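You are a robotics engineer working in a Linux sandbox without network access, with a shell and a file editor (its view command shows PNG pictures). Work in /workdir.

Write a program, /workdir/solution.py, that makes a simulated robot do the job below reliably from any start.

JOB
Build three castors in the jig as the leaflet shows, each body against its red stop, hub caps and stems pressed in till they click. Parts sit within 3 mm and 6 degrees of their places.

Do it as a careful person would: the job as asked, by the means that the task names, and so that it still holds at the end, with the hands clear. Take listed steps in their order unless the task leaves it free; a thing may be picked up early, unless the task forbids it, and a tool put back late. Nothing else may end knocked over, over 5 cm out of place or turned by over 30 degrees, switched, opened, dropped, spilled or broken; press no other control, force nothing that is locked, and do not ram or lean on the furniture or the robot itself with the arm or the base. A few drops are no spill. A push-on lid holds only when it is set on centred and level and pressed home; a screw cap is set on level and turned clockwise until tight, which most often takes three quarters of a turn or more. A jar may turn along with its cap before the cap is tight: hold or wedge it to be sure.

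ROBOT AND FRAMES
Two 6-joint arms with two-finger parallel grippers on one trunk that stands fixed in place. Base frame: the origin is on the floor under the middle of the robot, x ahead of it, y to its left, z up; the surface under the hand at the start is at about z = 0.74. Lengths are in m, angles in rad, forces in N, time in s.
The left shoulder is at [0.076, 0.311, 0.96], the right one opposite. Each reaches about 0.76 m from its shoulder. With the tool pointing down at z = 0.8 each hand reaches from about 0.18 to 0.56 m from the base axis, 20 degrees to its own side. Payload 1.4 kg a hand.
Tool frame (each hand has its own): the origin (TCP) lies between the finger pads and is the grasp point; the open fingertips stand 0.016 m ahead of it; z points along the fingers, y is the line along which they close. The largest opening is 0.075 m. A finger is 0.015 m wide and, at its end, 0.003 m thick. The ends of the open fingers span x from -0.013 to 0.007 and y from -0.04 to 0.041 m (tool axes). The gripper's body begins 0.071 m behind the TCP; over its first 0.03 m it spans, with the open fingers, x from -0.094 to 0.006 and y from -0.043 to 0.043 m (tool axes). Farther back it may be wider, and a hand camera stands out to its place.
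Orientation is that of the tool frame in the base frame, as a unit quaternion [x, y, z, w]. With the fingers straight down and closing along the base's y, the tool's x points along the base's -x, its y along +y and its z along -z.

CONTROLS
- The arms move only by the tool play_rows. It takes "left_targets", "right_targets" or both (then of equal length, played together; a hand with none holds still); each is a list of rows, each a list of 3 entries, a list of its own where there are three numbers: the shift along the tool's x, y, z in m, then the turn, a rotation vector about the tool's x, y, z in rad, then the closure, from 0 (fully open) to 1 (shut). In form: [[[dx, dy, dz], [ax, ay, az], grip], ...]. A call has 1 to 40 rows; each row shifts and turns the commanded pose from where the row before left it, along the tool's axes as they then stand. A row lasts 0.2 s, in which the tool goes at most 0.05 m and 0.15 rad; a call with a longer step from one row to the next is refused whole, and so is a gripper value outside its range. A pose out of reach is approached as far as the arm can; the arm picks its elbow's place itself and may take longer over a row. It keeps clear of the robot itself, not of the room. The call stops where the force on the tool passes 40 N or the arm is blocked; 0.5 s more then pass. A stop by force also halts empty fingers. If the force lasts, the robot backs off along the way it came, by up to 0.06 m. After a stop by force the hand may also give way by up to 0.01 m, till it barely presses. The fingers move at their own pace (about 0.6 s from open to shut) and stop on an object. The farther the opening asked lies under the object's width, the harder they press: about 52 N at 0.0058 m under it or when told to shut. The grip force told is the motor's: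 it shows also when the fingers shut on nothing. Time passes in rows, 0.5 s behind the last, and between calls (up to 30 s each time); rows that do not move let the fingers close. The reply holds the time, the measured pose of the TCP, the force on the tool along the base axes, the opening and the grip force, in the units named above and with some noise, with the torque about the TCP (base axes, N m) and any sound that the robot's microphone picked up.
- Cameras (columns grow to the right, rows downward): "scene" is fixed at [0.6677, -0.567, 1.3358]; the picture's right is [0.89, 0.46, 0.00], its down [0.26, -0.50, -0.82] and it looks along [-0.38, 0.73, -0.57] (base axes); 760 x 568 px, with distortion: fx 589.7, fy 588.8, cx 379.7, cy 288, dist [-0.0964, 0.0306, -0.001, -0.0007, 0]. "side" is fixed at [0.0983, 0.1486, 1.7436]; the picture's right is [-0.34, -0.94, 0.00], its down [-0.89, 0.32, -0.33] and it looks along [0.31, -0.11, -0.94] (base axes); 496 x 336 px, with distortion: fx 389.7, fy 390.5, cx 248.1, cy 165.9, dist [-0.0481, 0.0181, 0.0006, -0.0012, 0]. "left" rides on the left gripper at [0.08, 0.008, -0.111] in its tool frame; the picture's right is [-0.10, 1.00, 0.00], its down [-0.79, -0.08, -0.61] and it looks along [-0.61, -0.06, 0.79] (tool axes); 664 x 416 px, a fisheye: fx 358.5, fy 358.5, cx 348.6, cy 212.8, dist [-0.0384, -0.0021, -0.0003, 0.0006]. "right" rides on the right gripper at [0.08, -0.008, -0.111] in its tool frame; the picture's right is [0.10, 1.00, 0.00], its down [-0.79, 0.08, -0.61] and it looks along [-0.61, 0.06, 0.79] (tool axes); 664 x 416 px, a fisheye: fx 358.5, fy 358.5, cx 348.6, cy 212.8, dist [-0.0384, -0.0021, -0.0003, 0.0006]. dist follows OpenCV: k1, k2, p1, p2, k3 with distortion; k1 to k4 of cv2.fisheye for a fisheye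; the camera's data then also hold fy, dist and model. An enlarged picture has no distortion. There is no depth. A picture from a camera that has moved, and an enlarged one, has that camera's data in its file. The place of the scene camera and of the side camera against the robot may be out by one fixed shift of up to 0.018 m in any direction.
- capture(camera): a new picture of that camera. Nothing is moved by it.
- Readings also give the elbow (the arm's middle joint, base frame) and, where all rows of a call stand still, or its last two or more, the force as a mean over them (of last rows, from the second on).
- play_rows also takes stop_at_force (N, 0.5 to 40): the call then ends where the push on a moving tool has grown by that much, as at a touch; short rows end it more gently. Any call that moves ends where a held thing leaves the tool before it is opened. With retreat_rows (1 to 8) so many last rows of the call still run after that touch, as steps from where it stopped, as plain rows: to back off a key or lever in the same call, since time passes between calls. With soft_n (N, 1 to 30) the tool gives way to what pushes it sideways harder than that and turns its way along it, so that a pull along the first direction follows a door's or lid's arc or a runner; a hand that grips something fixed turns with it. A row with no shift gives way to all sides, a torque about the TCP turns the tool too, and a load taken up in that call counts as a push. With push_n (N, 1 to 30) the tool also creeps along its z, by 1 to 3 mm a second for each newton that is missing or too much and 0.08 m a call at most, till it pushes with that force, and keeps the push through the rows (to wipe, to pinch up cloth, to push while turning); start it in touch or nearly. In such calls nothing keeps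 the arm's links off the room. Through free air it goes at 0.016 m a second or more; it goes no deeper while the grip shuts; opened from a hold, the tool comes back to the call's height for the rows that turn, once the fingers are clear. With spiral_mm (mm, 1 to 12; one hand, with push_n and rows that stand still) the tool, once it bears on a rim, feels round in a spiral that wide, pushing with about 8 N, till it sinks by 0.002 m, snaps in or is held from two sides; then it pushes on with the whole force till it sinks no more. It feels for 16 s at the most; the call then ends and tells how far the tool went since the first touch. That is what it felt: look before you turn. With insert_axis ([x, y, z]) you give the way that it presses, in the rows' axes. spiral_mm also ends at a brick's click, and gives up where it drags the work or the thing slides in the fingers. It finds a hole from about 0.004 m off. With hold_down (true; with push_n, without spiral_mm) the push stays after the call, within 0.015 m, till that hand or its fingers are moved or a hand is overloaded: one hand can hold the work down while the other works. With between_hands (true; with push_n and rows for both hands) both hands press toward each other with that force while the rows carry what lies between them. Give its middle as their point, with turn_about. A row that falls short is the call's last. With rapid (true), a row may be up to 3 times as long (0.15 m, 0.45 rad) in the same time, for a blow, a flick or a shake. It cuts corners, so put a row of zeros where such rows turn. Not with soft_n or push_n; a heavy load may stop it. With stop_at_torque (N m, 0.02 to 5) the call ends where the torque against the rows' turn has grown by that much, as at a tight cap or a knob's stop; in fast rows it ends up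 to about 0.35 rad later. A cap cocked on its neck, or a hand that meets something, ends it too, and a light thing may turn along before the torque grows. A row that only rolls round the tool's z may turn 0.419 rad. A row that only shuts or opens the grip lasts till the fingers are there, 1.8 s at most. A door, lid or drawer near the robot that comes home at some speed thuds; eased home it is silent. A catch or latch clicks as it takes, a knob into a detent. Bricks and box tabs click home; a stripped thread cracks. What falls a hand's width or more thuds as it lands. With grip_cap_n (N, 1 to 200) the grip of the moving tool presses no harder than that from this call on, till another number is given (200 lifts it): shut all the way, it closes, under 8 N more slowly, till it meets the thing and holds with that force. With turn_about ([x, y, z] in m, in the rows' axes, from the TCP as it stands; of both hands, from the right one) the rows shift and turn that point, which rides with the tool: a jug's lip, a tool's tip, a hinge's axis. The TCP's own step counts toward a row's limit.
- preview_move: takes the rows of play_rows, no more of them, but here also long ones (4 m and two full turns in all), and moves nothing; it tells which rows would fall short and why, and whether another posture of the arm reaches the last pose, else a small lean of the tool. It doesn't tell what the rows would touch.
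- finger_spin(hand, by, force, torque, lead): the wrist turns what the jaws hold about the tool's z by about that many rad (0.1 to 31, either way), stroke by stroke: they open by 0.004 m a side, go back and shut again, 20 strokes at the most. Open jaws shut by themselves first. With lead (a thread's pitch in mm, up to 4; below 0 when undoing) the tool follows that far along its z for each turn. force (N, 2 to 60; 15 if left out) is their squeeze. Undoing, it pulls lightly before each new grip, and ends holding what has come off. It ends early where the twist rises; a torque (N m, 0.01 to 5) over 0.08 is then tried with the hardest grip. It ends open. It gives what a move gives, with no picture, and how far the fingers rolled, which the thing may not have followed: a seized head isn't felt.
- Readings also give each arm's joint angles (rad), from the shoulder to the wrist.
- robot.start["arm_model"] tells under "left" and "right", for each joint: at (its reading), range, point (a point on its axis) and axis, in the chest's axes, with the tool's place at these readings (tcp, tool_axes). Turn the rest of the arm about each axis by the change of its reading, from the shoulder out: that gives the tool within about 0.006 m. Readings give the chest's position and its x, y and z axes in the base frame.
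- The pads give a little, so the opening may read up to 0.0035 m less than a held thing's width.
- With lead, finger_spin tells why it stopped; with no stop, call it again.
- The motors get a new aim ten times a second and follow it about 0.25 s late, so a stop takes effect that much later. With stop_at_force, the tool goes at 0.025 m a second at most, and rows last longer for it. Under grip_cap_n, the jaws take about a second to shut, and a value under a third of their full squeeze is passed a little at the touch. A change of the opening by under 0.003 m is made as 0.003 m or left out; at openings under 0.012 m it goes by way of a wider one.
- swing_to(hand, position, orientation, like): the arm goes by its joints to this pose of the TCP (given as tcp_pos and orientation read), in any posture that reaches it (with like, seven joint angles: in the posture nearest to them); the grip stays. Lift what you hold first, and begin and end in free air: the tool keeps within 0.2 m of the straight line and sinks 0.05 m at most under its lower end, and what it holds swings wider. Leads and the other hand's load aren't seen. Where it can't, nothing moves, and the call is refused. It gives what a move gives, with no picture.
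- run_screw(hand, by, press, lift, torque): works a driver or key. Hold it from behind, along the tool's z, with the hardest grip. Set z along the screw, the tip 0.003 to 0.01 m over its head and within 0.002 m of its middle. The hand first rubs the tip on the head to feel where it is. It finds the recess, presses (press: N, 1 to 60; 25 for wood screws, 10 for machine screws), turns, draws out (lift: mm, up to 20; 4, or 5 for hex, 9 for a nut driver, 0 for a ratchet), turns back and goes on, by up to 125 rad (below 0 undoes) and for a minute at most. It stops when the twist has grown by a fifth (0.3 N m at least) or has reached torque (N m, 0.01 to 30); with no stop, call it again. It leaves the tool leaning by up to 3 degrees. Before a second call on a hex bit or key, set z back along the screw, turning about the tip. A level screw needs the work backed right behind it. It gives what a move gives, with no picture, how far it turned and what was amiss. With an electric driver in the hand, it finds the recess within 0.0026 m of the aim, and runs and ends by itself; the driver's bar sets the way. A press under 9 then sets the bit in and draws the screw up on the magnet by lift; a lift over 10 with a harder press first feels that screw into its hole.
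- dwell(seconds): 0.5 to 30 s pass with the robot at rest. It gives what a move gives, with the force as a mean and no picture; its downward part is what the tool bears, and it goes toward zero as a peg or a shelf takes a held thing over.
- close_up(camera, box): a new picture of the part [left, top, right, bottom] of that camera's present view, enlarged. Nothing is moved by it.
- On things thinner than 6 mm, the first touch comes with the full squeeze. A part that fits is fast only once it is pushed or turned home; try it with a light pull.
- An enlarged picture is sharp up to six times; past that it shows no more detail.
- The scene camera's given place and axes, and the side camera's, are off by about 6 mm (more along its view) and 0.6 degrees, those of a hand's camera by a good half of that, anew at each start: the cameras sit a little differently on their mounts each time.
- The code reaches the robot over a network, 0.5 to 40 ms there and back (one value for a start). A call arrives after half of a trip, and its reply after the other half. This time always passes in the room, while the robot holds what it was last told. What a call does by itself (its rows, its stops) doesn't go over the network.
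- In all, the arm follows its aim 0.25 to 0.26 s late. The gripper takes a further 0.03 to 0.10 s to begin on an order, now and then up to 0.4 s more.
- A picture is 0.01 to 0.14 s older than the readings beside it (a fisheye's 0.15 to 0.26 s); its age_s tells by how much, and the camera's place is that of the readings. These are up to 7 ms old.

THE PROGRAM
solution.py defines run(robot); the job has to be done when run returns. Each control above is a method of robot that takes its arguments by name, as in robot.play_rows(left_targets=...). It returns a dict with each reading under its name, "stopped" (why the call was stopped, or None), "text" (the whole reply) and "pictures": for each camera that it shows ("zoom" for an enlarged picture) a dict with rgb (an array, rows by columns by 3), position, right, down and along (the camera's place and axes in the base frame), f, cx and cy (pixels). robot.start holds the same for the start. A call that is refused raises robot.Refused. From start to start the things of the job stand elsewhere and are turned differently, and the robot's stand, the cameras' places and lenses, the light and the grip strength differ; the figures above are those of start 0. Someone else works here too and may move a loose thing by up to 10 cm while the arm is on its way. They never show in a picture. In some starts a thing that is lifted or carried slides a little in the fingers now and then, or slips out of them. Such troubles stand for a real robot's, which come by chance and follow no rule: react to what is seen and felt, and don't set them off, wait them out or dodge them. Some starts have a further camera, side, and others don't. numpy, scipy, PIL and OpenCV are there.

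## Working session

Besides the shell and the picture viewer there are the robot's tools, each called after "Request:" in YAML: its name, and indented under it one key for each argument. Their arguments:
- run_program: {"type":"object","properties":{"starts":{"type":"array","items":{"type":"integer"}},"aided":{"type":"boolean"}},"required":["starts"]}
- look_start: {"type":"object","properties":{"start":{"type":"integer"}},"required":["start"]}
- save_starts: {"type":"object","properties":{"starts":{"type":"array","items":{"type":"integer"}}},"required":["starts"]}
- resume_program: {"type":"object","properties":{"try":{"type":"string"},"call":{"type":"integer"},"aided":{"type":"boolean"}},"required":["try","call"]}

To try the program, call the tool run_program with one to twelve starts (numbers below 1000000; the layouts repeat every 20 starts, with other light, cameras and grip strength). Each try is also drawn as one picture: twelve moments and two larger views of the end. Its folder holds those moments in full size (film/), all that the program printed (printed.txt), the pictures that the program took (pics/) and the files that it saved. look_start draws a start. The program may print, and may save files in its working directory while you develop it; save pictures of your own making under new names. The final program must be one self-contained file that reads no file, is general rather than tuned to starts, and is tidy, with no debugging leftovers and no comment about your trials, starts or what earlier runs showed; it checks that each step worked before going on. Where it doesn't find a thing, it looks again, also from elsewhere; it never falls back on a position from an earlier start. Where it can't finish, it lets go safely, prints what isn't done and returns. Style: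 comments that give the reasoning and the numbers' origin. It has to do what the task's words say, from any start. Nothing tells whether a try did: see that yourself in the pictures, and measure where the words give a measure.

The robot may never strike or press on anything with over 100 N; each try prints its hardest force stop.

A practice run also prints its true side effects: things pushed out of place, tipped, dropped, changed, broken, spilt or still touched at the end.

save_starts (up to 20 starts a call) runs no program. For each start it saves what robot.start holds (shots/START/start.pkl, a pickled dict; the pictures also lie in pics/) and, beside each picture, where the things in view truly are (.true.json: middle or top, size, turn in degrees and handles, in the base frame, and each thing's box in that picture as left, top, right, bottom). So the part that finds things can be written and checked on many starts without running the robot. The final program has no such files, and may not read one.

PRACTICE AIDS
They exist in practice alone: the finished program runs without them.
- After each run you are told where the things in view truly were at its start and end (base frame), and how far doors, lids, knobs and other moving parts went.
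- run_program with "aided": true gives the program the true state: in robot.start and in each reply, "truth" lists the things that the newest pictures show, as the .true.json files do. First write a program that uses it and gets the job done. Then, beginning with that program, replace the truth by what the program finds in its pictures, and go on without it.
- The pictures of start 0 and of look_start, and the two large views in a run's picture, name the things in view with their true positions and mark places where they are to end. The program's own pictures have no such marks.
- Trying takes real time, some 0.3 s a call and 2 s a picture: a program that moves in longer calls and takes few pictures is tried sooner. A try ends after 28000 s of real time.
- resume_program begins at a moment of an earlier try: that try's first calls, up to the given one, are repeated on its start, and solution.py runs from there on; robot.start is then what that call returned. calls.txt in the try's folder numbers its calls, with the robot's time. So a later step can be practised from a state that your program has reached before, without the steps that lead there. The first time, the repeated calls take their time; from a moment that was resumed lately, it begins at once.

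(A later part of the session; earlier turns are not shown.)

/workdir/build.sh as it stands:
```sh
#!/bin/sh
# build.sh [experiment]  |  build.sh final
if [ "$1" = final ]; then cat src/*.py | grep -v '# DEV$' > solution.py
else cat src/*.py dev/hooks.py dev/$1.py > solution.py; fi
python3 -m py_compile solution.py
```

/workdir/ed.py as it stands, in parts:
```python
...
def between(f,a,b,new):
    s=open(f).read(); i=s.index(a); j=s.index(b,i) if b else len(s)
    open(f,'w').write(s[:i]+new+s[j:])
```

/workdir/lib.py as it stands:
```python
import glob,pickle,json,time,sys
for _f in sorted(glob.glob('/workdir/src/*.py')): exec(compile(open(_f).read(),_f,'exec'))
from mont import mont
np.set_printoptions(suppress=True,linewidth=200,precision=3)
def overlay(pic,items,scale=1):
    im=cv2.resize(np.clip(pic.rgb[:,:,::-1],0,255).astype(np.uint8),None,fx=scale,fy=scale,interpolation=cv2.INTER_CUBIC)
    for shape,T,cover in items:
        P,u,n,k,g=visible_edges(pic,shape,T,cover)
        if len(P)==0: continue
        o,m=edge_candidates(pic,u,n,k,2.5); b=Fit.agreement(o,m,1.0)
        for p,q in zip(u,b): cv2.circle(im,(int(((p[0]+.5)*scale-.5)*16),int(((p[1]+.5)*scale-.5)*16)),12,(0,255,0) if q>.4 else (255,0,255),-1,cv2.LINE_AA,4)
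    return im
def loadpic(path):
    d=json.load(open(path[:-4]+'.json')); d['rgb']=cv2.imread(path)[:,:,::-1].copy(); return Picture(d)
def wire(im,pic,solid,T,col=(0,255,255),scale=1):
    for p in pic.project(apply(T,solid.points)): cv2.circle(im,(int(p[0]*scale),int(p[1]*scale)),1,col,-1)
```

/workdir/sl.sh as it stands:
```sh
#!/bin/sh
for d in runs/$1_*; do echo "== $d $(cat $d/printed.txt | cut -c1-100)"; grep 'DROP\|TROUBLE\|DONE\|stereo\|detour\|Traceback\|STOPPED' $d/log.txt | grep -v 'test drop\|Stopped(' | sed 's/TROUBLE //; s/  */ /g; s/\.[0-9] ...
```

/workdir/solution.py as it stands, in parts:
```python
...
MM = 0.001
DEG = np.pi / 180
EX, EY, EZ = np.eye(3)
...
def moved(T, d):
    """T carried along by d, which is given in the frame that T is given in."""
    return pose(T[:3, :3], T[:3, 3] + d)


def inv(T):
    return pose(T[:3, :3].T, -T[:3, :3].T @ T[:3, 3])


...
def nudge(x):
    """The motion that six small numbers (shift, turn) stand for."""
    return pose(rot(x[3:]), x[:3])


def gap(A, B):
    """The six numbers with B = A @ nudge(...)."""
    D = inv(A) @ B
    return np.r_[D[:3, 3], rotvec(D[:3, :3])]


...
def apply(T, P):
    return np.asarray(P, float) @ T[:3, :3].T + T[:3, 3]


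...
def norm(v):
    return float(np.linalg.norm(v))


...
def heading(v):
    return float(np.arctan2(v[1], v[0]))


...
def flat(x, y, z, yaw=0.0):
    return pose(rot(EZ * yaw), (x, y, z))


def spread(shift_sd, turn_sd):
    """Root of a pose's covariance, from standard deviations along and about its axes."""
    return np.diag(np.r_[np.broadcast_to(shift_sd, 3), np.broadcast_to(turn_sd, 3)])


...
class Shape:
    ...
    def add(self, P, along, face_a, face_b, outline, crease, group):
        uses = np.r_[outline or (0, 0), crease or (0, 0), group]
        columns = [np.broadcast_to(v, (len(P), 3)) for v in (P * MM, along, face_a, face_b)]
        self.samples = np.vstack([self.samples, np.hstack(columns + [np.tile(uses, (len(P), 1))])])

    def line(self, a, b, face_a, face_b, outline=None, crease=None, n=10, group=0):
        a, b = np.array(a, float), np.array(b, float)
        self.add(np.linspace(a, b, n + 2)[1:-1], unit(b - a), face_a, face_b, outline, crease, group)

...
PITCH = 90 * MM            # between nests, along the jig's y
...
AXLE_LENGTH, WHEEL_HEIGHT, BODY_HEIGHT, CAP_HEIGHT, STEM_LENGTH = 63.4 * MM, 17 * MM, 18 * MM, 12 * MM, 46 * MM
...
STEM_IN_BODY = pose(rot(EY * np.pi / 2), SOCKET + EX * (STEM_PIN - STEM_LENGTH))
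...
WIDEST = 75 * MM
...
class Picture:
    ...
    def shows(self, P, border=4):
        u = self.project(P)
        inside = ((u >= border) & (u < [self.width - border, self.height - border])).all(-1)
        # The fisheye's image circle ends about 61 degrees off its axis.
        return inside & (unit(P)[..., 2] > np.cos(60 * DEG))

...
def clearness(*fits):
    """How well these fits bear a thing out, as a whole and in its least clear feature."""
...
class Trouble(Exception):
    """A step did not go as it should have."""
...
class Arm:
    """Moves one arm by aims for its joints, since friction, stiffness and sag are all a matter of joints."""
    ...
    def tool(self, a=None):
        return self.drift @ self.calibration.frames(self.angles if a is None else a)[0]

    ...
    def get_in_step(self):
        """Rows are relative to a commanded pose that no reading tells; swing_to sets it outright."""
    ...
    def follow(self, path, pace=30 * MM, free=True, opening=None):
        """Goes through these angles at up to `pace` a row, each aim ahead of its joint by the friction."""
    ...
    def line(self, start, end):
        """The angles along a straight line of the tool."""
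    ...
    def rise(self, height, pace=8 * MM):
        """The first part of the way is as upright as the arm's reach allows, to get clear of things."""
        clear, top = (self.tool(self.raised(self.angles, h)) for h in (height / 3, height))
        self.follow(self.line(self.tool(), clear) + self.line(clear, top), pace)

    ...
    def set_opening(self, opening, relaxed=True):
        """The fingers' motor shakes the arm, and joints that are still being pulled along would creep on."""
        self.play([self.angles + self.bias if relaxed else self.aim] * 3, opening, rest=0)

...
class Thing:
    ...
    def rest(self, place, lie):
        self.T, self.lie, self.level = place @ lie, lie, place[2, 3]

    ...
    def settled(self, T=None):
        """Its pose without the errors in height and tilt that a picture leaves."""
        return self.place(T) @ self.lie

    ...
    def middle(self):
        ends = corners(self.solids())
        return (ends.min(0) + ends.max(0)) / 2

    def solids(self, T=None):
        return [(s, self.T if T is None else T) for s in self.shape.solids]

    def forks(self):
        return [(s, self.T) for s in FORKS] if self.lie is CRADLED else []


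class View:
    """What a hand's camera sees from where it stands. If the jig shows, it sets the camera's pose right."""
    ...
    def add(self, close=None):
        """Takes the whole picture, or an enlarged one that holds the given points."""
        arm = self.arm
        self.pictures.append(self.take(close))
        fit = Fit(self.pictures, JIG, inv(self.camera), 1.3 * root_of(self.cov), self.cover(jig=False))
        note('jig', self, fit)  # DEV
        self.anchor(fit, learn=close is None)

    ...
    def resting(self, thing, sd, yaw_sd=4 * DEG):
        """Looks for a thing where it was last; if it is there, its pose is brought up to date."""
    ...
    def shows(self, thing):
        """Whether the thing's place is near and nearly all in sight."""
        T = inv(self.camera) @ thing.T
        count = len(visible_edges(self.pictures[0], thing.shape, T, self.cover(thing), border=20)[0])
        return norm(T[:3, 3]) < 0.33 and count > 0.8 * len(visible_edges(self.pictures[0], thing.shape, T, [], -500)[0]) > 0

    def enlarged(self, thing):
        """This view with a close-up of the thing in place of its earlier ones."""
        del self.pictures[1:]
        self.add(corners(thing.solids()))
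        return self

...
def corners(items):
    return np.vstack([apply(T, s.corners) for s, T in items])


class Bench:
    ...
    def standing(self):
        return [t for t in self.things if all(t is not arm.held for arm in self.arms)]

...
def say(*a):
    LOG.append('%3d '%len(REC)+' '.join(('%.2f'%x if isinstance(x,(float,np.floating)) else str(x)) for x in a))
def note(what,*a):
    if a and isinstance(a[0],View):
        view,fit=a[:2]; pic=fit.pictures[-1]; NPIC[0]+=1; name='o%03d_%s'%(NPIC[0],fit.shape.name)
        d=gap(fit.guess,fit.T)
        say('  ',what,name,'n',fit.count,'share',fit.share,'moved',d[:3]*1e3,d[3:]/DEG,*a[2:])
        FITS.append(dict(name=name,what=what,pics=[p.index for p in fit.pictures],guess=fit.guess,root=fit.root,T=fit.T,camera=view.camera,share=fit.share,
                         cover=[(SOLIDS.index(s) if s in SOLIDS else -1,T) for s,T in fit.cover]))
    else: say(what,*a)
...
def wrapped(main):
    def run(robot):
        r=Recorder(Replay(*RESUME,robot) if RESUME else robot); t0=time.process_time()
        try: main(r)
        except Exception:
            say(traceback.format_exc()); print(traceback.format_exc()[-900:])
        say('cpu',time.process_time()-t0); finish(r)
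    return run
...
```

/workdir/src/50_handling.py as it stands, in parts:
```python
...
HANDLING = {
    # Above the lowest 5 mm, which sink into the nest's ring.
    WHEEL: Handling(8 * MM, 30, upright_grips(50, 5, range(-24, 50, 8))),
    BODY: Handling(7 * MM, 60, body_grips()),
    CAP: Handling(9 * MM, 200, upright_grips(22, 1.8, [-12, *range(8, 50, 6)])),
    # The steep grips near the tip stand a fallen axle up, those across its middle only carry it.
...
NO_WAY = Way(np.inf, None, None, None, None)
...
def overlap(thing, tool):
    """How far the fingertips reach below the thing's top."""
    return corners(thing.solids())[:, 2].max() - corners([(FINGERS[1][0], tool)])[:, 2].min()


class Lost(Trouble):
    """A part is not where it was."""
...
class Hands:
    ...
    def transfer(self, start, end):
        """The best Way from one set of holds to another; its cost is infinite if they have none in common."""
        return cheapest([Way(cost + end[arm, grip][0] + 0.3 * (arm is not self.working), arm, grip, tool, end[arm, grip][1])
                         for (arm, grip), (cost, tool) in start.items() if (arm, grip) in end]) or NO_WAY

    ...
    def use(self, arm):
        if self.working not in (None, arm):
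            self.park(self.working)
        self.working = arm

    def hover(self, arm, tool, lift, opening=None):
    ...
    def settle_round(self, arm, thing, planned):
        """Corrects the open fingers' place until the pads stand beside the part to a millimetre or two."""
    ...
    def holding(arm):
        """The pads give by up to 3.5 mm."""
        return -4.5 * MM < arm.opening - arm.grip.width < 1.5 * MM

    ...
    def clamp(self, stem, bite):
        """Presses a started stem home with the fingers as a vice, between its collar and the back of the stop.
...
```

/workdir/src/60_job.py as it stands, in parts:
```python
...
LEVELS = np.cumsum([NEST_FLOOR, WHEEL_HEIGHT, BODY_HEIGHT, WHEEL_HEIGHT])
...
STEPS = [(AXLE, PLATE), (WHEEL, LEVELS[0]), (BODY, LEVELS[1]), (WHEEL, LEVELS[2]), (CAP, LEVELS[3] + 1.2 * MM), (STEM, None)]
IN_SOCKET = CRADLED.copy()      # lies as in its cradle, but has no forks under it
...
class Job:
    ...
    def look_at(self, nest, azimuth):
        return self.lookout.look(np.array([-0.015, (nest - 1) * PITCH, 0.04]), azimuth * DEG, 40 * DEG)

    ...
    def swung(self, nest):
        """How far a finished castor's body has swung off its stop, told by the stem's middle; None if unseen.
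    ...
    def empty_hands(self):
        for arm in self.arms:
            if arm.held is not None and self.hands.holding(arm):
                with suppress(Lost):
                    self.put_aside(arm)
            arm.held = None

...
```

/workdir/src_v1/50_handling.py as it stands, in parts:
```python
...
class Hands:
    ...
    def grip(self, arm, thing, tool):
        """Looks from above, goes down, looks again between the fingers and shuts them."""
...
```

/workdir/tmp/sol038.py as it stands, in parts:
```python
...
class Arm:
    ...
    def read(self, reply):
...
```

View /workdir/runs/038_start99/film.png

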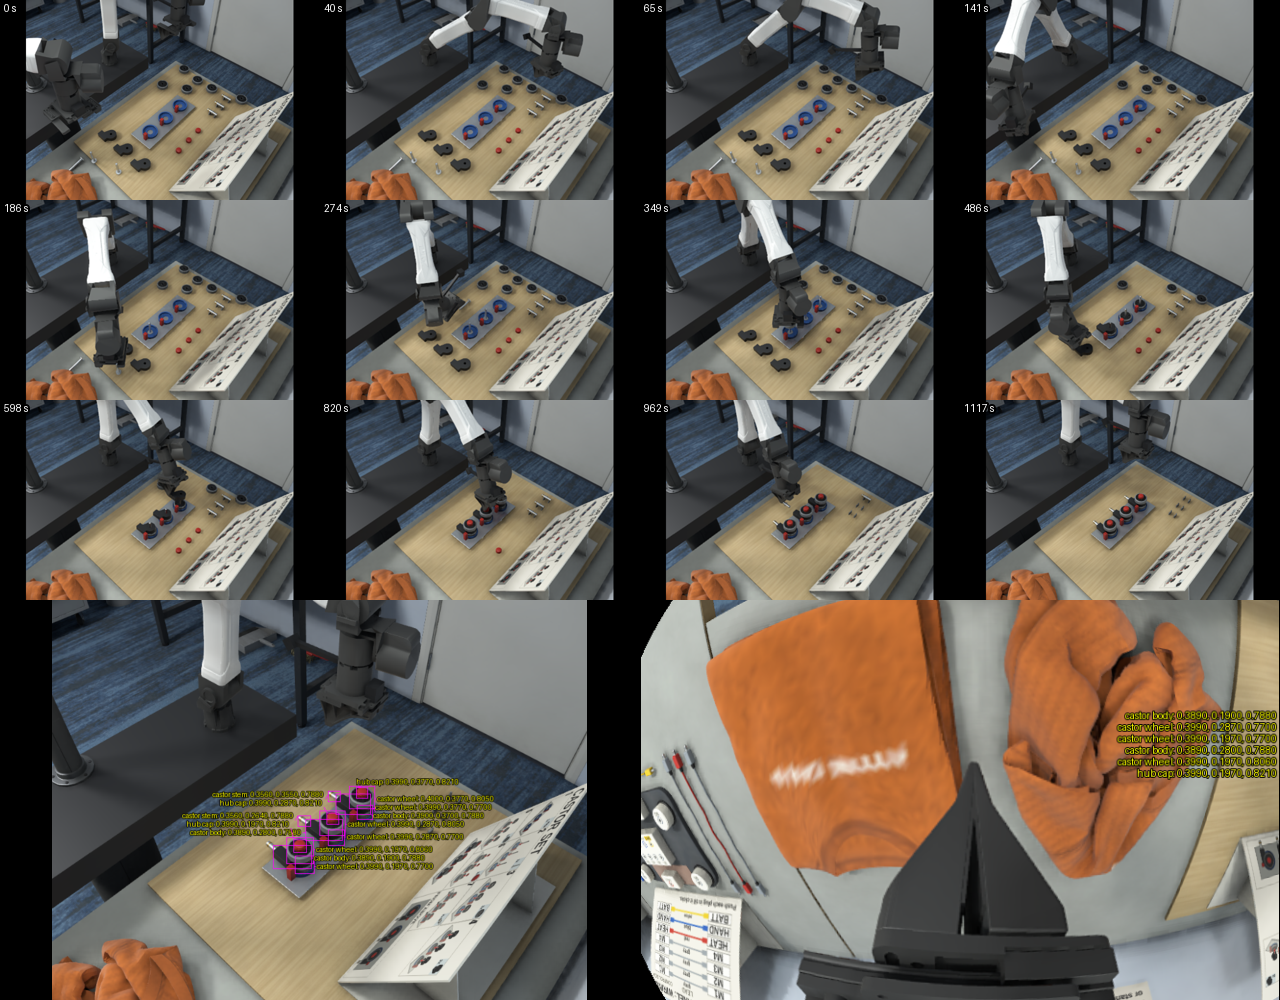

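```bash
cd /workdir && grep -n 'vice miss\|clamped\|off stop\|DONE stem\|snap' runs/038_start81/log.txt | cut -c1-150 | tail -40; ls shots | head -3; python3 - <<'E'
import glob,json
f=sorted(glob.glob('/workdir/shots/*/pics/*.true.json')+glob.glob('/workdir/shots/*/*.true.json'))[0]
print(f); print(open(f).read()[:600])
E
cat dev/x1.py
```

```text
773:370 TEXT heard: snap
808:398 TEXT heard: snap
859:437 TEXT heard: snap
933:480 vice miss [1.82 0.94 2.01] [-0.35 -0.24 -0.27]
936:482 vice miss [ 0.18 -0.1  -2.43] [-0.24 -0.19 -0.09]
937:484 TEXT heard: snap
938:485 clamped 56.00 50.10 [0.17 0.04 0.71] 4
939:489 DONE stem 0 865.80
1016:531 vice miss [0.84 0.69 0.34] [-0.22 -0.12 -0.38]
1019:533 vice miss [0.9  0.46 0.12] [-0.24 -0.09 -0.32]
1022:535 vice miss [1.37 0.01 0.34] [-0.29 -0.13 -0.3 ]
1023:537 TEXT heard: snap
1024:538 clamped 56.00 49.60 [-0.19  0.58 -2.3 ] 5
1025:542 DONE stem 1 951.50
1116:582 vice miss [ 0.6   4.62 -0.75] [-0.14  0.24 -0.73]
1124:584 vice miss [-0.    0.03 -1.18] [-0.01  0.23 -0.11]
1125:586 TEXT heard: snap
1126:587 clamped 56.00 49.80 [-0.45  0.68 -2.28] 6
1127:591 DONE stem 2 1037.10
1131:594 off stop 0.70 [0.13 0.72 0.21] -0.83
1135:597 off stop 0.70 [ 0.26 -0.19  0.05] -0.06
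1139:600 off stop 0.71 [-0.93  2.66 -0.47] -4.02
1145:605 vice miss [1.26 2.72 0.08] [-0.12 -0.03 -0.27]
1148:607 vice miss [ 0.62  1.31 -0.81] [-0.15 -0.06  0.15]
1151:609 vice miss [ 0.53 -0.96 -0.79] [-0.32 -0.01  0.49]
1152:612 clamped 56.00 49.80 [-0.29  0.62 -1.13] 6
1156:619 off stop 0.69 [-0.88  2.53 -0.41] -3.31
1162:624 vice miss [ 1.26  2.02 -0.38] [-0.35  0.   -0.09]
1165:626 vice miss [ 0.07  0.74 -0.46] [-0.38  0.01  0.15]
1168:628 vice miss [ 0.17 -0.68  0.07] [-0.32  0.01  0.33]
1169:631 clamped 56.00 50.30 [-0.22  0.51 -0.9 ] 6
1173:638 off stop 0.68 [-0.82  2.08 -0.32] -2.86
0
1
10
/workdir/shots/0/pics/000_left.true.json
{"time_s": 0.0, "things": [{"name": "castor axle", "centre": [0.306, 0.005, 0.78], "size": [0.02, 0.02, 0.063], "yaw": -144.0, "tilt": 0, "foot_top_z": [0.749, 0.812], "box": [25, 178, 52, 210]}, {"name": "castor wheel", "centre": [0.35, 0.415, 0.757], "size": [0.05, 0.05, 0.017], "yaw": -90.0, "tilt": 0, "foot_top_z": [0.749, 0.766], "box": [278, 136, 325, 183]}, {"name": "castor wheel", "centre": [0.35, 0.335, 0.757], "size": [0.05, 0.05, 0.017], "yaw": -90.0, "tilt": 0, "foot_top_z": [0.749, 0.766], "box": [212, 148, 258, 193]}, {"name": "castor body", "centre": [0.36, -0.062, 0.758], "size
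# practice only: lets parts go in mid-carry, to exercise the recovery
P_DROP=dict(axle=.25,wheel=.12,body=.6,cap=.8,stem=.7)
RNG=[None]; FUSE=[None]; DROPS=Counter(); TRUTH={}
_pick=Hands.pick
def pick(self,thing,way):
    self.take_hold(thing,way)
    if not DROPS[thing.shape.name]>=3 and thing.lie is not BODY_ON_SIDE and thing.lie is not BODY_FLIPPED and RNG[0].random()<P_DROP[thing.shape.name]: FUSE[0]=int(RNG[0].integers(5,21)); DROPS[thing.shape.name]+=1
    way.arm.rise(25*MM)
Hands.pick=pick
_play=Arm.play
def play(self,aims,opening=None,rest=1):
    aims=list(aims)
    if FUSE[0] is not None and self.held is not None:
        if FUSE[0]>=len(aims): FUSE[0]-=len(aims)
        else:
            k,FUSE[0]=FUSE[0],None; call=self.call; name=self.held.shape.name; wide=float(np.clip(1-(self.grip.width+6*MM)/WIDEST,0,1))
            def spoil(control,**kw):
                for row in kw[self.side+'_targets'][max(k-1,0):]: row[2]=wide
                return call(control,**kw)
            self.call=spoil
            try: _play(self,aims[:k+2],rest=1)
            finally: del self.call
            say('DROP',name,'at',(self.tool()@self.grasp)[:3,3]*1e3)
            _play(self,[],rest=3); self.lose_step(); raise Stopped('test drop')
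    _play(self,aims,opening,rest)
Arm.play=play
_call=Arm.call
def call(self,control,**kw):
    FUSE[0]=None if control in('capture','close_up') else FUSE[0]
    return _call(self,control,**kw)
Arm.call=call
main=run
def seeded(robot):
    RNG[0]=np.random.default_rng(int(abs(robot.start['left_tcp_pos'][0]*1e4+robot.start['right_tcp_pos'][1]*1e7)))
    DROPS.clear(); main(robot)
run=wrapped(seeded)
```

```bash
cd /workdir && cat > dev/x2.py <<'E'
# practice only: tells the true turn of the bodies after each move
_call=Arm.call
def call(self,control,**kw):
    r=_call(self,control,**kw)
    if control=='play_rows' and len(REC)>RESUME[1]:
        q=self.robot._r.live.capture(camera=self.side)
        t=q.get('truth'); t=t['things'] if isinstance(t,dict) else t
        say('TRUE',len(kw[self.side+'_targets']),'open',r[self.side+'_opening']*1e3,[(x['name'][7:9],round(x['centre'][0]*1e3),round(x['centre'][1]*1e3),int(x['yaw'])) for x in t if ('body' in x['name'] or 'stem' in x['name']) and x['centre'][1]>0.2])
    return r
Arm.call=call
main=run
run=wrapped(main)
E
./build.sh x2 && echo "RESUME=('/workdir/runs/038_start81',580)" >> solution.py; sed -n 578,592p runs/038_start81/calls.txt | cut -c1-120
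```

```text
578 1013.3 s play_rows
579 1013.3 s capture
580 1013.4 s close_up
581 1017.5 s play_rows
582 1017.5 s close_up
583 1020.5 s play_rows
584 1020.5 s close_up
585 1022.0 s play_rows
586 1028.0 s play_rows
587 1028.9 s play_rows
588 1030.5 s play_rows
589 1031.8 s play_rows
590 1033.4 s play_rows
591 1037.1 s play_rows
592 1043.0 s play_rows
```

Request:
resume_program:
  try: "038_start81"
  call: 580
  aided: true

```text
start 81: the program ran to its end; ended at 1118 s after 65 calls; force stops 0; side effects: none; picture: runs/039_start81/film.png
truly, at the start (base frame, m): castor axle middle [0.319, 0.018, 0.78], turned 30.0 degrees; castor wheel middle [0.35, 0.415, 0.757], turned -90.0 degrees; castor wheel middle [0.331, 0.26, 0.757], turned -40.0 degrees; castor body middle [0.36, -0.062, 0.758], turned -90.0 degrees; castor axle middle [0.323, -0.185, 0.772], turned 119.0 degrees; castor wheel middle [0.43, 0.415, 0.757], turned -90.0 degrees; castor wheel middle [0.43, 0.335, 0.757], turned -90.0 degrees; castor body middle [0.45, -0.062, 0.758], turned -90.0 degrees; castor axle middle [0.547, -0.214, 0.747], turned -178.0 degrees; castor wheel middle [0.522, 0.445, 0.757], turned -118.0 degrees; castor wheel middle [0.51, 0.335, 0.757], turned -90.0 degrees; castor body middle [0.54, -0.062, 0.758], turned -90.0 degrees; hub cap middle [0.6, 0.19, 0.755], turned -90.0 degrees; castor stem middle [0.592, 0.406, 0.766], turned -90.0 degrees; hub cap middle [0.6, 0.13, 0.755], turned -90.0 degrees; castor stem middle [0.592, 0.351, 0.766], turned -90.0 degrees
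truly, at the end (base frame, m): castor axle middle [0.47, 0.055, 0.79], turned 55.0 degrees; castor wheel middle [0.47, 0.235, 0.77], turned -176.0 degrees; castor wheel middle [0.47, 0.145, 0.805], turned -54.0 degrees; castor body middle [0.46, 0.048, 0.788], turned -91.0 degrees; castor axle middle [0.47, 0.145, 0.79], turned 152.0 degrees; castor wheel middle [0.47, 0.055, 0.77], turned -150.0 degrees; castor wheel middle [0.469, 0.145, 0.77], turned -163.0 degrees; castor body middle [0.46, 0.138, 0.788], turned -90.0 degrees; castor axle middle [0.47, 0.235, 0.79], turned -87.0 degrees; castor wheel middle [0.47, 0.235, 0.806], turned -156.0 degrees; castor wheel middle [0.47, 0.055, 0.805], turned -114.0 degrees; castor body middle [0.459, 0.229, 0.788], turned -93.0 degrees; hub cap middle [0.47, 0.055, 0.821], turned -68.0 degrees; castor stem middle [0.427, 0.033, 0.788], turned -91.0 degrees; hub cap middle [0.47, 0.145, 0.821], turned -57.0 degrees; castor stem middle [0.427, 0.122, 0.788], turned -90.0 degrees
```

```bash
cd /workdir && grep  'TRUE\|vice miss\|clamped\|off stop\|DONE stem\|snap' runs/039_start81/log.txt | awk '$1>579' | cut -c1-150
```

```text
581 TRUE 16 open 75.10 [('bo', 461, 228, -91)]
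582 vice miss [ 0.44  3.98 -1.02] [-0.01 -0.15 -0.59]
583 TRUE 11 open 75.10 [('bo', 460, 228, -92)]
584 vice miss [ 0.98 -0.47  0.15] [-0.14 -0.21  0.  ]
585 TRUE 3 open 67.00 [('bo', 461, 229, -93)]
586 TEXT heard: snap
586 TRUE 3 open 56.00 [('bo', 461, 230, -92)]
587 TRUE 2 open 56.00 [('bo', 461, 230, -92)]
587 clamped 56.00 49.40 [-0.56  0.56 -1.18] 6
588 TRUE 5 open 56.00 [('bo', 461, 230, -92)]
589 TRUE 3 open 74.90 [('bo', 460, 228, -94)]
590 TRUE 5 open 74.90 [('bo', 460, 228, -94)]
591 TRUE 16 open 74.90 [('bo', 460, 228, -94)]
591 DONE stem 2 1067.20
592 TRUE 26 open 0.00 [('bo', 460, 228, -94)]
594 off stop 0.69 [0.06 0.74 0.32] -0.84
595 TRUE 8 open 0.00 [('bo', 460, 228, -94)]
597 off stop 0.72 [ 0.33 -0.2  -0.03] -0.06
598 TRUE 8 open 0.00 [('bo', 460, 228, -94)]
600 off stop 0.70 [-0.86  2.73 -0.4 ] -4.30
601 TRUE 21 open 75.10 [('bo', 460, 228, -94)]
604 TRUE 16 open 75.10 [('bo', 460, 228, -94)]
605 vice miss [ 0.96  2.68 -0.66] [ 0.   -0.01 -0.23]
606 TRUE 11 open 75.10 [('bo', 460, 228, -94)]
607 vice miss [ 1.08  0.57 -0.32] [-0.06 -0.16  0.45]
608 TRUE 12 open 75.10 [('bo', 460, 228, -94)]
609 vice miss [ 0.16 -0.46 -1.  ] [-0.13 -0.18  0.63]
610 TRUE 3 open 61.90 [('bo', 460, 229, -95)]
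611 TRUE 3 open 56.00 [('bo', 461, 229, -92)]
612 TRUE 2 open 56.00 [('bo', 461, 229, -92)]
612 clamped 56.00 49.70 [-0.33  0.61 -0.73] 6
613 TRUE 5 open 56.00 [('bo', 461, 229, -92)]
614 TRUE 3 open 74.90 [('bo', 459, 229, -93)]
615 TRUE 5 open 74.90 [('bo', 459, 229, -93)]
616 TRUE 16 open 74.90 [('bo', 459, 229, -93)]
617 TRUE 21 open 0.00 [('bo', 459, 229, -93)]
619 off stop 0.71 [-0.81  2.09 -0.25] -2.83
620 TRUE 13 open 0.00 [('bo', 459, 229, -93)]
```

```bash
cd /workdir && for d in runs/0[12]* runs/03[0-58]*; do [ -f $d/log.txt ] && grep -H 'STOPPED' $d/log.txt | cut -c6-130; done | grep -v 'test drop' | head -40; echo; grep -B12 -A6 'TROUBLE' runs/038_start94/log.txt | grep -v '   jig\|   fit' | cut -c1-140 | head -40
```

```text
025_start22/log.txt:440 STOPPED stopped in row 9 (left hand): the held thing left the tool; the commanded pose is now the mea
029_start22/log.txt:343 STOPPED stopped in row 7 (left hand): the held thing left the tool; the commanded pose is now the mea
029_start36/log.txt:352 STOPPED stopped in row 8 (left hand): the held thing left the tool; the commanded pose is now the mea
029_start36/log.txt:548 STOPPED stopped in row 5 (left hand): the held thing left the tool; the commanded pose is now the mea
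032_start23/log.txt:300 STOPPED stopped in row 6 (left hand): the held thing left the tool; the commanded pose is now the mea
032_start23/log.txt:382 STOPPED stopped in row 7 (left hand): the held thing left the tool; the commanded pose is now the mea
033_start44/log.txt:188 STOPPED stopped in row 10 (left hand): the held thing left the tool; the commanded pose is now the me
034_start44/log.txt:518 STOPPED stopped in row 6 (left hand): the held thing left the tool; the commanded pose is now the mea
035_start77/log.txt:504 STOPPED stopped in row 7 (left hand): the held thing left the tool; the commanded pose is now the mea

102 pick miss [-0.34  0.93 -4.12] [-0.06 -0.66  0.04]
104 pick miss [0.87 0.47 1.81] [ 0.01 -0.78  0.05]
106 pick miss [-2.2   1.62 -5.12] [-0.12  0.03  0.38]
108 landed [  0.75  -9.1   24.11 -13.04   0.08  -0.66]
108 TROUBLE Trouble('the fingers do not get round the axle')
108 ways axle 2 6.53 left 1
--
232 ways body 1 0.59 right 2
233 landed [ 3.25 -1.35 14.18 -2.95 -2.61 -1.35]
235 TROUBLE Lost('a body is not where it was')
239 candidate body 0.51 0.93 [ -98. -189.   -1.] -3.00
239 ways body 1 0.58 right 2
```

```bash
cd /workdir && cat ed.py && python3 - <<'E'
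from ed import *
f='src/50_handling.py'
between(f,"    def take_hold(self, thing, way):","    def settle_round(",'''    def close_round(self, thing, way, opening):
        """Looks from above, goes down, looks again between the fingers and closes them to this opening.
        Returns the tool's pose in the part's frame that it has aimed at."""
        bench, arm, width = self.bench, way.arm, way.grip.width
        room, arm.squeeze, _ = HANDLING[thing.shape]
        planned, over = inv(thing.settled()) @ way.take, overlap(thing, way.take)
        self.use(arm)
        arm.grip = way.grip
        self.hover(arm, way.take, EZ * (over + 22 * MM), min(width + 2 * room, WIDEST))
        view = View(bench, arm)
        for other in bench.standing():
            # Someone may have moved a neighbour to where the fingers are going.
            if other is not thing and other.nest is None and norm(other.middle() - thing.middle()) < 0.15 and view.shows(other):
                if not view.resting(other, 3 * MM) and not view.enlarged(other).resting(other, 3 * MM):
                    raise Lost(other)
        view.resting(thing, 5 * MM, 8 * DEG)
        if not view.enlarged(thing).resting(thing, 1.5 * MM):
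            raise Lost(thing)
        try:
            above = moved(thing.T @ planned, EZ * (over + 8 * MM))
            arm.follow(arm.line(arm.tool(), above) + arm.line(above, thing.T @ planned), 8 * MM)
            self.settle_round(arm, thing, planned)
            arm.set_opening(width + 5 * MM)
            arm.set_opening(opening)
            note('shut', arm.opening * 1e3, arm.reply[arm.side + '_finger_force'])  # DEV
        except Trouble:
            self.back_out(arm, thing)
            raise
        return planned

    @staticmethod
    def back_out(arm, thing):
        arm.get_in_step()
        arm.set_opening(arm.grip.width + 2 * HANDLING[thing.shape].room)
        arm.rise(max(overlap(thing, arm.tool()), 0) + 22 * MM)

    def take_hold(self, thing, way):
        arm, planned = way.arm, self.close_round(thing, way, 0)
        if not self.holding(arm):
            self.back_out(arm, thing)
            raise Lost(thing)
        self.bench.fixtures += thing.forks()
        # Of the part's offset from the planned grip, the shut pads leave what lies in their plane.
        arm.grasp = nudge(gap(arm.tool(), thing.T @ planned) * [1, 0, 1, 0, 1, 0]) @ inv(planned)
        arm.held, arm.clearness = thing, 1.0

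    def way_to_hold(self, thing, T):
        """The best Way to get the fingers round a part of a castor at T."""
        holds = self.holds(thing, T)
        way = self.transfer(holds, holds)
        if way is NO_WAY:
            raise Trouble(f'the {thing.shape.name} cannot be taken hold of again')
        return way

''')
open(f,'a').write('''
    def square_up(self, stem, home):
        """Swings a body onto its stop: the fingers close loosely round the stem's end where that ought to be."""
        slack = 0.8 * MM
        way = self.way_to_hold(stem, moved(home, -EY * slack))
        self.close_round(stem, way, way.grip.width + 2 * slack)
        self.back_out(way.arm, stem)
''')
f='src/60_job.py'
between(f,"        holds = self.hands.holds(thing, thing.settled())\n        way = self.hands.transfer(holds, holds)","        self.hands.take_hold(thing, way)","        way = self.hands.way_to_hold(thing, thing.settled())\n")
between(f,"    def swung(self, nest):","    def empty_hands(",'''    def swung(self, nest, home):
        """How far a finished castor's body has swung off its stop, told by the stem's middle; None if unseen.

        The dark body shows badly between its wheels, the steel stem well."""
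        stem = self.castors[nest][-1]
        swinging = np.r_[np.cross(EZ, STEM_IN_BODY[:3, 3]), EZ] * 4 * DEG
        for azimuth in (0, -35, 35):
            view = self.look_at(nest, azimuth)
            if view is not None:
                view.add(corners(stem.solids(home) + self.castors[nest][2].solids()))
                fit = view.fit(stem, home, np.c_[spread(0.8 * MM, 0.7 * DEG), swinging])
                off = apply(fit.seen, EZ * STEM_LENGTH / 2) - apply(home, EZ * STEM_LENGTH / 2)
                note('off stop', clearness(fit), off * 1e3, heading(fit.seen[:3, 2]) / DEG)  # DEV
                if clearness(fit) > 0.5:
                    stem.rest(fit.seen @ inv(IN_SOCKET), IN_SOCKET)
                    return off[1]
        return None

    def inspect(self):
        """A body may rebound from its stop as the vice opens, or be brushed by the work on its neighbour."""
        for nest, castor in enumerate(self.castors):
            home = flat(0, (nest - 1) * PITCH, LEVELS[1]) @ STEM_IN_BODY
            # Up to 1.3 mm come from the play on the axle, with the body on its stop; the task allows 3 mm.
            for allowed in np.array([1.3, 1.3, 2, 3]) * MM if len(castor) == len(STEPS) else ():
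                off = self.swung(nest, home)
                if off is not None and off < allowed:
                    break
                if off is None or allowed == 3 * MM:
                    self.faults.append(f'the body of castor {nest + 1} is not seen to be against its stop')
                    break
                # The next look tells whether it has helped. Beyond 4 mm a finger would come down on the stem.
                with suppress(Trouble):
                    if off < 4 * MM:
                        self.hands.square_up(castor[-1], home)
                    else:
                        self.hands.clamp(castor[-1], 0.6 * MM)

''')
E
./build.sh x2 && echo "RESUME=('/workdir/runs/038_start81',591)" >> solution.py
```

```text
def edit(f,*pairs):
    s=open(f).read()
    for a,b in zip(pairs[::2],pairs[1::2]):
        assert s.count(a)==1,(s.count(a),a)
        s=s.replace(a,b)
    open(f,'w').write(s)
def between(f,a,b,new):
    s=open(f).read(); i=s.index(a); j=s.index(b,i) if b else len(s)
    open(f,'w').write(s[:i]+new+s[j:])
```

Request:
resume_program:
  try: "038_start81"
  call: 591
  aided: true

```text
start 81: the program ran to its end; ended at 1098 s after 33 calls; force stops 0; side effects: none; picture: runs/040_start81/film.png
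truly, at the start (base frame, m): castor axle middle [0.319, 0.018, 0.78], turned 30.0 degrees; castor wheel middle [0.35, 0.415, 0.757], turned -90.0 degrees; castor wheel middle [0.331, 0.26, 0.757], turned -40.0 degrees; castor body middle [0.36, -0.062, 0.758], turned -90.0 degrees; castor axle middle [0.323, -0.185, 0.772], turned 119.0 degrees; castor wheel middle [0.43, 0.415, 0.757], turned -90.0 degrees; castor wheel middle [0.43, 0.335, 0.757], turned -90.0 degrees; castor body middle [0.45, -0.062, 0.758], turned -90.0 degrees; castor axle middle [0.547, -0.214, 0.747], turned -178.0 degrees; castor wheel middle [0.522, 0.445, 0.757], turned -118.0 degrees; castor wheel middle [0.51, 0.335, 0.757], turned -90.0 degrees; castor body middle [0.54, -0.062, 0.758], turned -90.0 degrees; hub cap middle [0.6, 0.19, 0.755], turned -90.0 degrees; castor stem middle [0.592, 0.406, 0.766], turned -90.0 degrees; hub cap middle [0.6, 0.13, 0.755], turned -90.0 degrees; castor stem middle [0.592, 0.351, 0.766], turned -90.0 degrees
truly, at the end (base frame, m): castor wheel middle [0.47, 0.235, 0.77], turned -176.0 degrees; castor wheel middle [0.47, 0.145, 0.805], turned -54.0 degrees; castor body middle [0.46, 0.048, 0.788], turned -91.0 degrees; castor wheel middle [0.47, 0.055, 0.77], turned -150.0 degrees; castor wheel middle [0.47, 0.145, 0.77], turned -163.0 degrees; castor body middle [0.46, 0.138, 0.788], turned -90.0 degrees; castor wheel middle [0.47, 0.235, 0.805], turned -153.0 degrees; castor wheel middle [0.47, 0.055, 0.805], turned -114.0 degrees; castor body middle [0.46, 0.228, 0.788], turned -90.0 degrees; hub cap middle [0.47, 0.055, 0.821], turned -68.0 degrees; castor stem middle [0.427, 0.033, 0.788], turned -91.0 degrees; hub cap middle [0.47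, 0.145, 0.821], turned -57.0 degrees; castor stem middle [0.427, 0.122, 0.788], turned -90.0 degrees; hub cap middle [0.47, 0.235, 0.821], turned -30.0 degrees; castor stem middle [0.427, 0.212, 0.788], turned -90.0 degrees; orange t-shirt middle [0.491, -0.357, 0.764], its own corners (two of the hem, then the upper outer ends) [[0.303, -0.361, 0.742], [0.466, -0.331, 0.741], [0.39, -0.272, 0.741], [0.485, -0.476, 0.765]], the middle of its top edge [0.485, -0.317, 0.788], 21% lying open
```

```bash
cd /workdir && grep  'TRUE\|pick miss\|clamped\|off stop\|shut\|TROUBLE' runs/040_start81/log.txt | awk '$1>598' | cut -c1-110
```

```text
600 off stop 0.72 [-0.91  2.68 -0.48] -4.04
601 TRUE 13 open 29.00 [('bo', 460, 228, -94), ('st', 425, 215, -94)]
604 TRUE 12 open 29.00 [('bo', 460, 228, -94), ('st', 425, 215, -94)]
605 pick miss [0.4  1.26 0.08] [-0.11  0.1   0.09]
606 TRUE 3 open 16.00 [('bo', 460, 228, -90), ('st', 426, 212, -90)]
607 TRUE 3 open 13.00 [('bo', 460, 228, -90), ('st', 427, 212, -90)]
607 shut 13.00 0.10
608 TRUE 3 open 29.00 [('bo', 460, 228, -90), ('st', 427, 212, -90)]
609 TRUE 12 open 29.00 [('bo', 460, 228, -90), ('st', 427, 212, -90)]
610 TRUE 13 open 0.00 [('bo', 460, 228, -90), ('st', 427, 212, -90)]
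612 off stop 0.71 [ 0.28 -0.5  -0.31] 0.35
613 TRUE 14 open 0.00 [('bo', 460, 228, -90), ('st', 427, 212, -90)]
```

```bash
cd /workdir && cat shp.py | head -30; ./sl.sh 037 90 | sed -n '/start72/,/start75/p' | tail -32; for r in 036 037; do for d in runs/${r}_*; do grep -h 'DROP cap\|candidate cap\|confirm cap' $d/log.txt | awk -v d=$d '/DROP/{print d,$0; n=0; f=1; next} f&&n<1{print "     ",$0; n++}' | cut -c1-100; done; done
```

```text
"""shp.py run cols size call... -> tmp/ov.png (raw pictures by call number)"""
exec(open('/workdir/ov.py').read().split("if __name__")[0])
ims=[];labs=[];cols,size=int(sys.argv[1]),int(sys.argv[2])
for a in sys.argv[3:]:
    if a.startswith('runs'): d=load(a); r=a; continue
    k=min(d['file'],key=lambda i:abs(i-int(a))); pic=loadpic(d['file'][k]); ims.append(overlay(pic,[],size/max(pic.rgb.shape[:2]))); labs.append('%s %d'%(r[-2:],k))
mont(ims,'tmp/ov.png',cols,1,labs)
b1 
405 detour 20.44 left [ 19.2 -213. 16.85] [-144. -44. 0. ] -30. False
422 detour 14.31 left [-144.53 -44. 18. ] [-142. -31. 0. ] 0. False
439 detour 8.05 right [-142.58 -31. 34. ] [ -48. -208. 0. ] -120. True
b2 w0 w1 
534 DROP wheel at [ 20.95 146.45 79.58]
w2 
571 Lost('a cap is not where it was')
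586 DROP cap at [ -0.92 -88.64 99. ]
597 Lost('a cap is not where it was')
646 Lost('a cap is not where it was')
c0 c1 
768 DROP cap at [-84.13 -71.44 57.67]
872 Trouble('the cap would not go in')
877 Lost('a cap is not where it was')
972 Trouble('the cap would not go in')
1070 Trouble('the cap would not go in')
1075 Lost('a cap is not where it was')
1125 Lost('a cap is not where it was')
1230 Trouble('the cap would not go in')
1235 Lost('a cap is not where it was')
1320 Trouble('the cap would not go in')
1412 Trouble('the cap would not go in')
1524 Trouble('the cap would not go in')
1542 DROP stem at [ 79.7 99.2 120.39]
1558 stereo 0.68 0.68 0. [107. 148. 20.82] [ 0. -0. 0.78] False
1573 DROP stem at [ 66.6 98.14 122. ]
s0 
1641 detour 7.05 left [ 95.91 152. 2.15] [-157. -109. 0. ] -60. False
1668 DROP stem at [-160.33 -111.12 31.31]
s1 
== runs/037_start75 Not done: castor 3 lacks its stem and all after it: no stem is to be found
runs/036_start68 574 DROP cap at [ 53.57 -12.95  81.92]
      581 candidate cap 0.67 0.95 [ 96. -16.  -0.] -0.00
runs/036_start70 621 DROP cap at [ 13.26 -80.76  92.99]
      628 candidate cap 0.58 0.93 [ 72. -37.  -0.] 0.00
runs/036_start77 362 DROP cap at [ 6.3  -1.26 97.49]
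runs/037_start70 418 DROP cap at [ 82.97 -23.29  60.79]
      425 candidate cap 0.66 0.90 [124.  31.  -1.] 0.01
runs/037_start70 436 DROP cap at [  0.84 -89.87  98.7 ]
      451 candidate cap 0.45 0.86 [ 12. -51.  10.] -0.00
runs/037_start70 462 DROP cap at [ -0.54 -89.93  96.47]
runs/037_start72 586 DROP cap at [ -0.92 -88.64  99.1 ]
      601 candidate cap 0.56 0.89 [79.  7. -0.] 0.01
runs/037_start72 768 DROP cap at [-84.13 -71.44  57.67]
      775 candidate cap 0.67 0.94 [-87. -70.  -0.] -0.00
runs/037_start75 473 DROP cap at [111.67  13.4   55.87]
      480 candidate cap 0.65 0.89 [132.  44.  -1.] 0.01
runs/037_start75 491 DROP cap at [97.96 -9.74 62.93]
      498 candidate cap 0.61 0.89 [130.  44.  -1.] 0.02
runs/037_start75 511 DROP cap at [ 73.77 -26.7   71.8 ]
      518 candidate cap 0.59 0.88 [112.  20.  -1.] 0.03
```

```bash
cd /workdir && awk '$1>=560 && $1<=790' runs/037_start72/log.txt | grep 'cap' | grep -v 'held\|ways' | cut -c1-110 | head -40; python3 shp.py 4 320 runs/037_start72 570 596 645 655 700 780 800 876
```

```text
570    fit o1136_cap n 60 share 0.08 moved [-7.03 -3.69 -0.12] [ 0.09  0.04 -0.01]
571    fit o1138_cap n 144 share 0.07 moved [ 2.81  5.2  -0.12] [0.08 0.07 0.01]
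571    fit o1139_cap n 144 share 0.05 moved [-2.62  2.67 -0.06] [-0.02  0.07  0.01]
571    fit o1140_cap n 144 share 0.08 moved [-5.56  3.55 -0.35] [-0.04  0.23  0.02]
571    fit o1141_cap n 144 share 0.09 moved [ 3.72  0.42 -0.01] [-0.04  0.07  0.  ]
571    fit o1142_cap n 144 share 0.08 moved [-0.09 -3.79  0.07] [-0.04  0.03 -0.01]
571    fit o1143_cap n 144 share 0.09 moved [ 0.21  3.52 -0.23] [-0.03  0.11  0.02]
571 TROUBLE Lost('a cap is not where it was')
575    fit o1146_cap n 60 share 0.86 moved [ 2.93 -3.07 -0.9 ] [0.01 0.19 0.01]
575    fit o1147_cap n 60 share 0.90 moved [ 2.43 -1.99 -1.  ] [ 0.05  0.18 -0.02]
575 candidate cap 0.66 0.88 [131. -77.  -1.] -0.01
575    fit o1148_cap n 58 share 0.85 moved [-1.77 -1.22 -0.93] [-0.1   0.24  0.  ]
575    fit o1149_cap n 0 share 0.00 moved [0. 0. 0.] [0. 0. 0.]
575 candidate cap 0.49 0.85 [129.  44.  -1.] 0.00
577    fit o1151_cap n 60 share 0.91 moved [ 0.86  0.2  -1.16] [0.07 0.22 0.02]
577    fit o1152_cap n 60 share 0.91 moved [ 1.15 -0.06 -1.42] [0.15 0.19 0.03]
577    fit o1153_cap n 60 share 0.90 moved [-12.03 -11.17  -0.97] [-0.    0.23 -0.1 ]
578    fit o1155_cap n 145 share 0.81 moved [-0.84  1.44  0.58] [-0.08  0.24  0.06]
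580    fit o1157_cap n 83 share 0.81 moved [-1.08 -2.85 -0.93] [ 0.01  0.43 -0.14]
582    fit o1159_cap n 82 share 0.81 moved [ 0.35  0.23 -0.64] [0.06 0.33 0.02]
586 DROP cap at [ -0.92 -88.64  99.1 ]
591    fit o1162_cap n 120 share 0.19 moved [0.59 0.45 0.11] [0.54 0.81 0.06]
591 sitting cap 0.19 [0.59 0.45 0.11] 0.98 0.06
594    fit o1165_cap n 146 share 0.18 moved [-1.2   0.16  2.01] [-0.53 -1.49 -0.01]
594 sitting cap 0.18 [-1.2   0.16  2.01] 1.58 -0.01
597    fit o1168_cap n 120 share 0.16 moved [-0.35 -0.78  0.99] [-0.23  0.81  0.  ]
597 sitting cap 0.16 [-0.35 -0.78  0.99] 0.84 0.00
597 TROUBLE Lost('a cap is not where it was')
601    fit o1171_cap n 0 share 0.00 moved [0. 0. 0.] [0. 0. 0.]
601    fit o1172_cap n 60 share 0.89 moved [ 1.89  3.64 -0.37] [-0.    0.05  0.01]
601 candidate cap 0.56 0.89 [79.  7. -0.] 0.01
603    fit o1174_cap n 60 share 0.88 moved [-1.43  0.57 -1.27] [ 0.04  0.34 -0.02]
603    fit o1175_cap n 52 share 0.86 moved [-1.76  1.86 -1.04] [ 0.13  0.25 -0.  ]
603    fit o1176_cap n 60 share 0.75 moved [ 0.73 -1.   -0.78] [ 0.04  0.2  -0.01]
604    fit o1178_cap n 146 share 0.50 moved [-0.48  0.35  0.04] [ 0.04 -0.02  0.  ]
604    fit o1179_cap n 146 share 0.49 moved [ 0.2  -0.1  -0.16] [-0.01  0.02 -0.  ]
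604    fit o1180_cap n 146 share 0.49 moved [-1.7  -0.12 -0.21] [-0.11 -0.06 -0.01]
604    fit o1181_cap n 146 share 0.49 moved [ 1.97 -0.02  0.02] [ 0.02 -0.03 -0.  ]
604    fit o1182_cap n 146 share 0.49 moved [ 0.08 -1.99 -0.04] [-0.   -0.07 -0.  ]
604    fit o1183_cap n 146 share 0.49 moved [ 0.15  1.87 -0.11] [-0.04 -0.1  -0.  ]
```

View /workdir/tmp/ov.png

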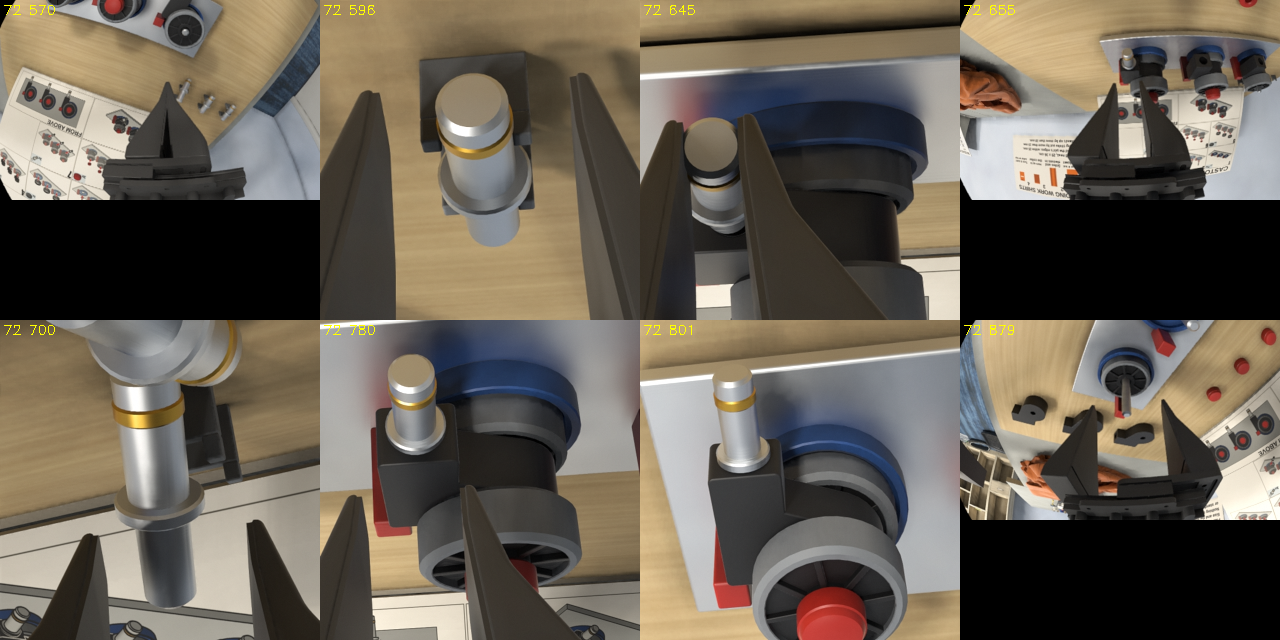

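```bash
cd /workdir && grep -n 'sorted' ov.py dev/hooks.py | cut -c1-200; ls runs/037_start72/pics | sed -n '1,3p;200,203p'; ls runs/037_start72/pics | grep png | sort -n | tail -2; sed -i "s/sorted(f for f in glob.glob(\(.*\)startswith('000'))/sorted((f for f in glob.glob(\1startswith('000')),key=lambda f:int(f.split('\/')[-1].split('_')[0]))/" ov.py dev/hooks.py;  python3 shp.py 4 320 runs/037_start72 604 606 646 652 700 778 800 877
```

```text
ov.py:7:    files=sorted(f for f in glob.glob(run+'/pics/*.png') if not f.split('/')[-1].startswith('000'))
dev/hooks.py:54:        self.files=iter(d.get('files') or sorted(f for f in glob.glob(folder+'/pics/*.png') if not f.split('/')[-1].startswith('000')))
000_left.json
000_left.png
000_right.json
1153_zoom.png
1154_left.json
1154_left.png
1155_zoom.json
1797_left.png
1798_zoom.png
```

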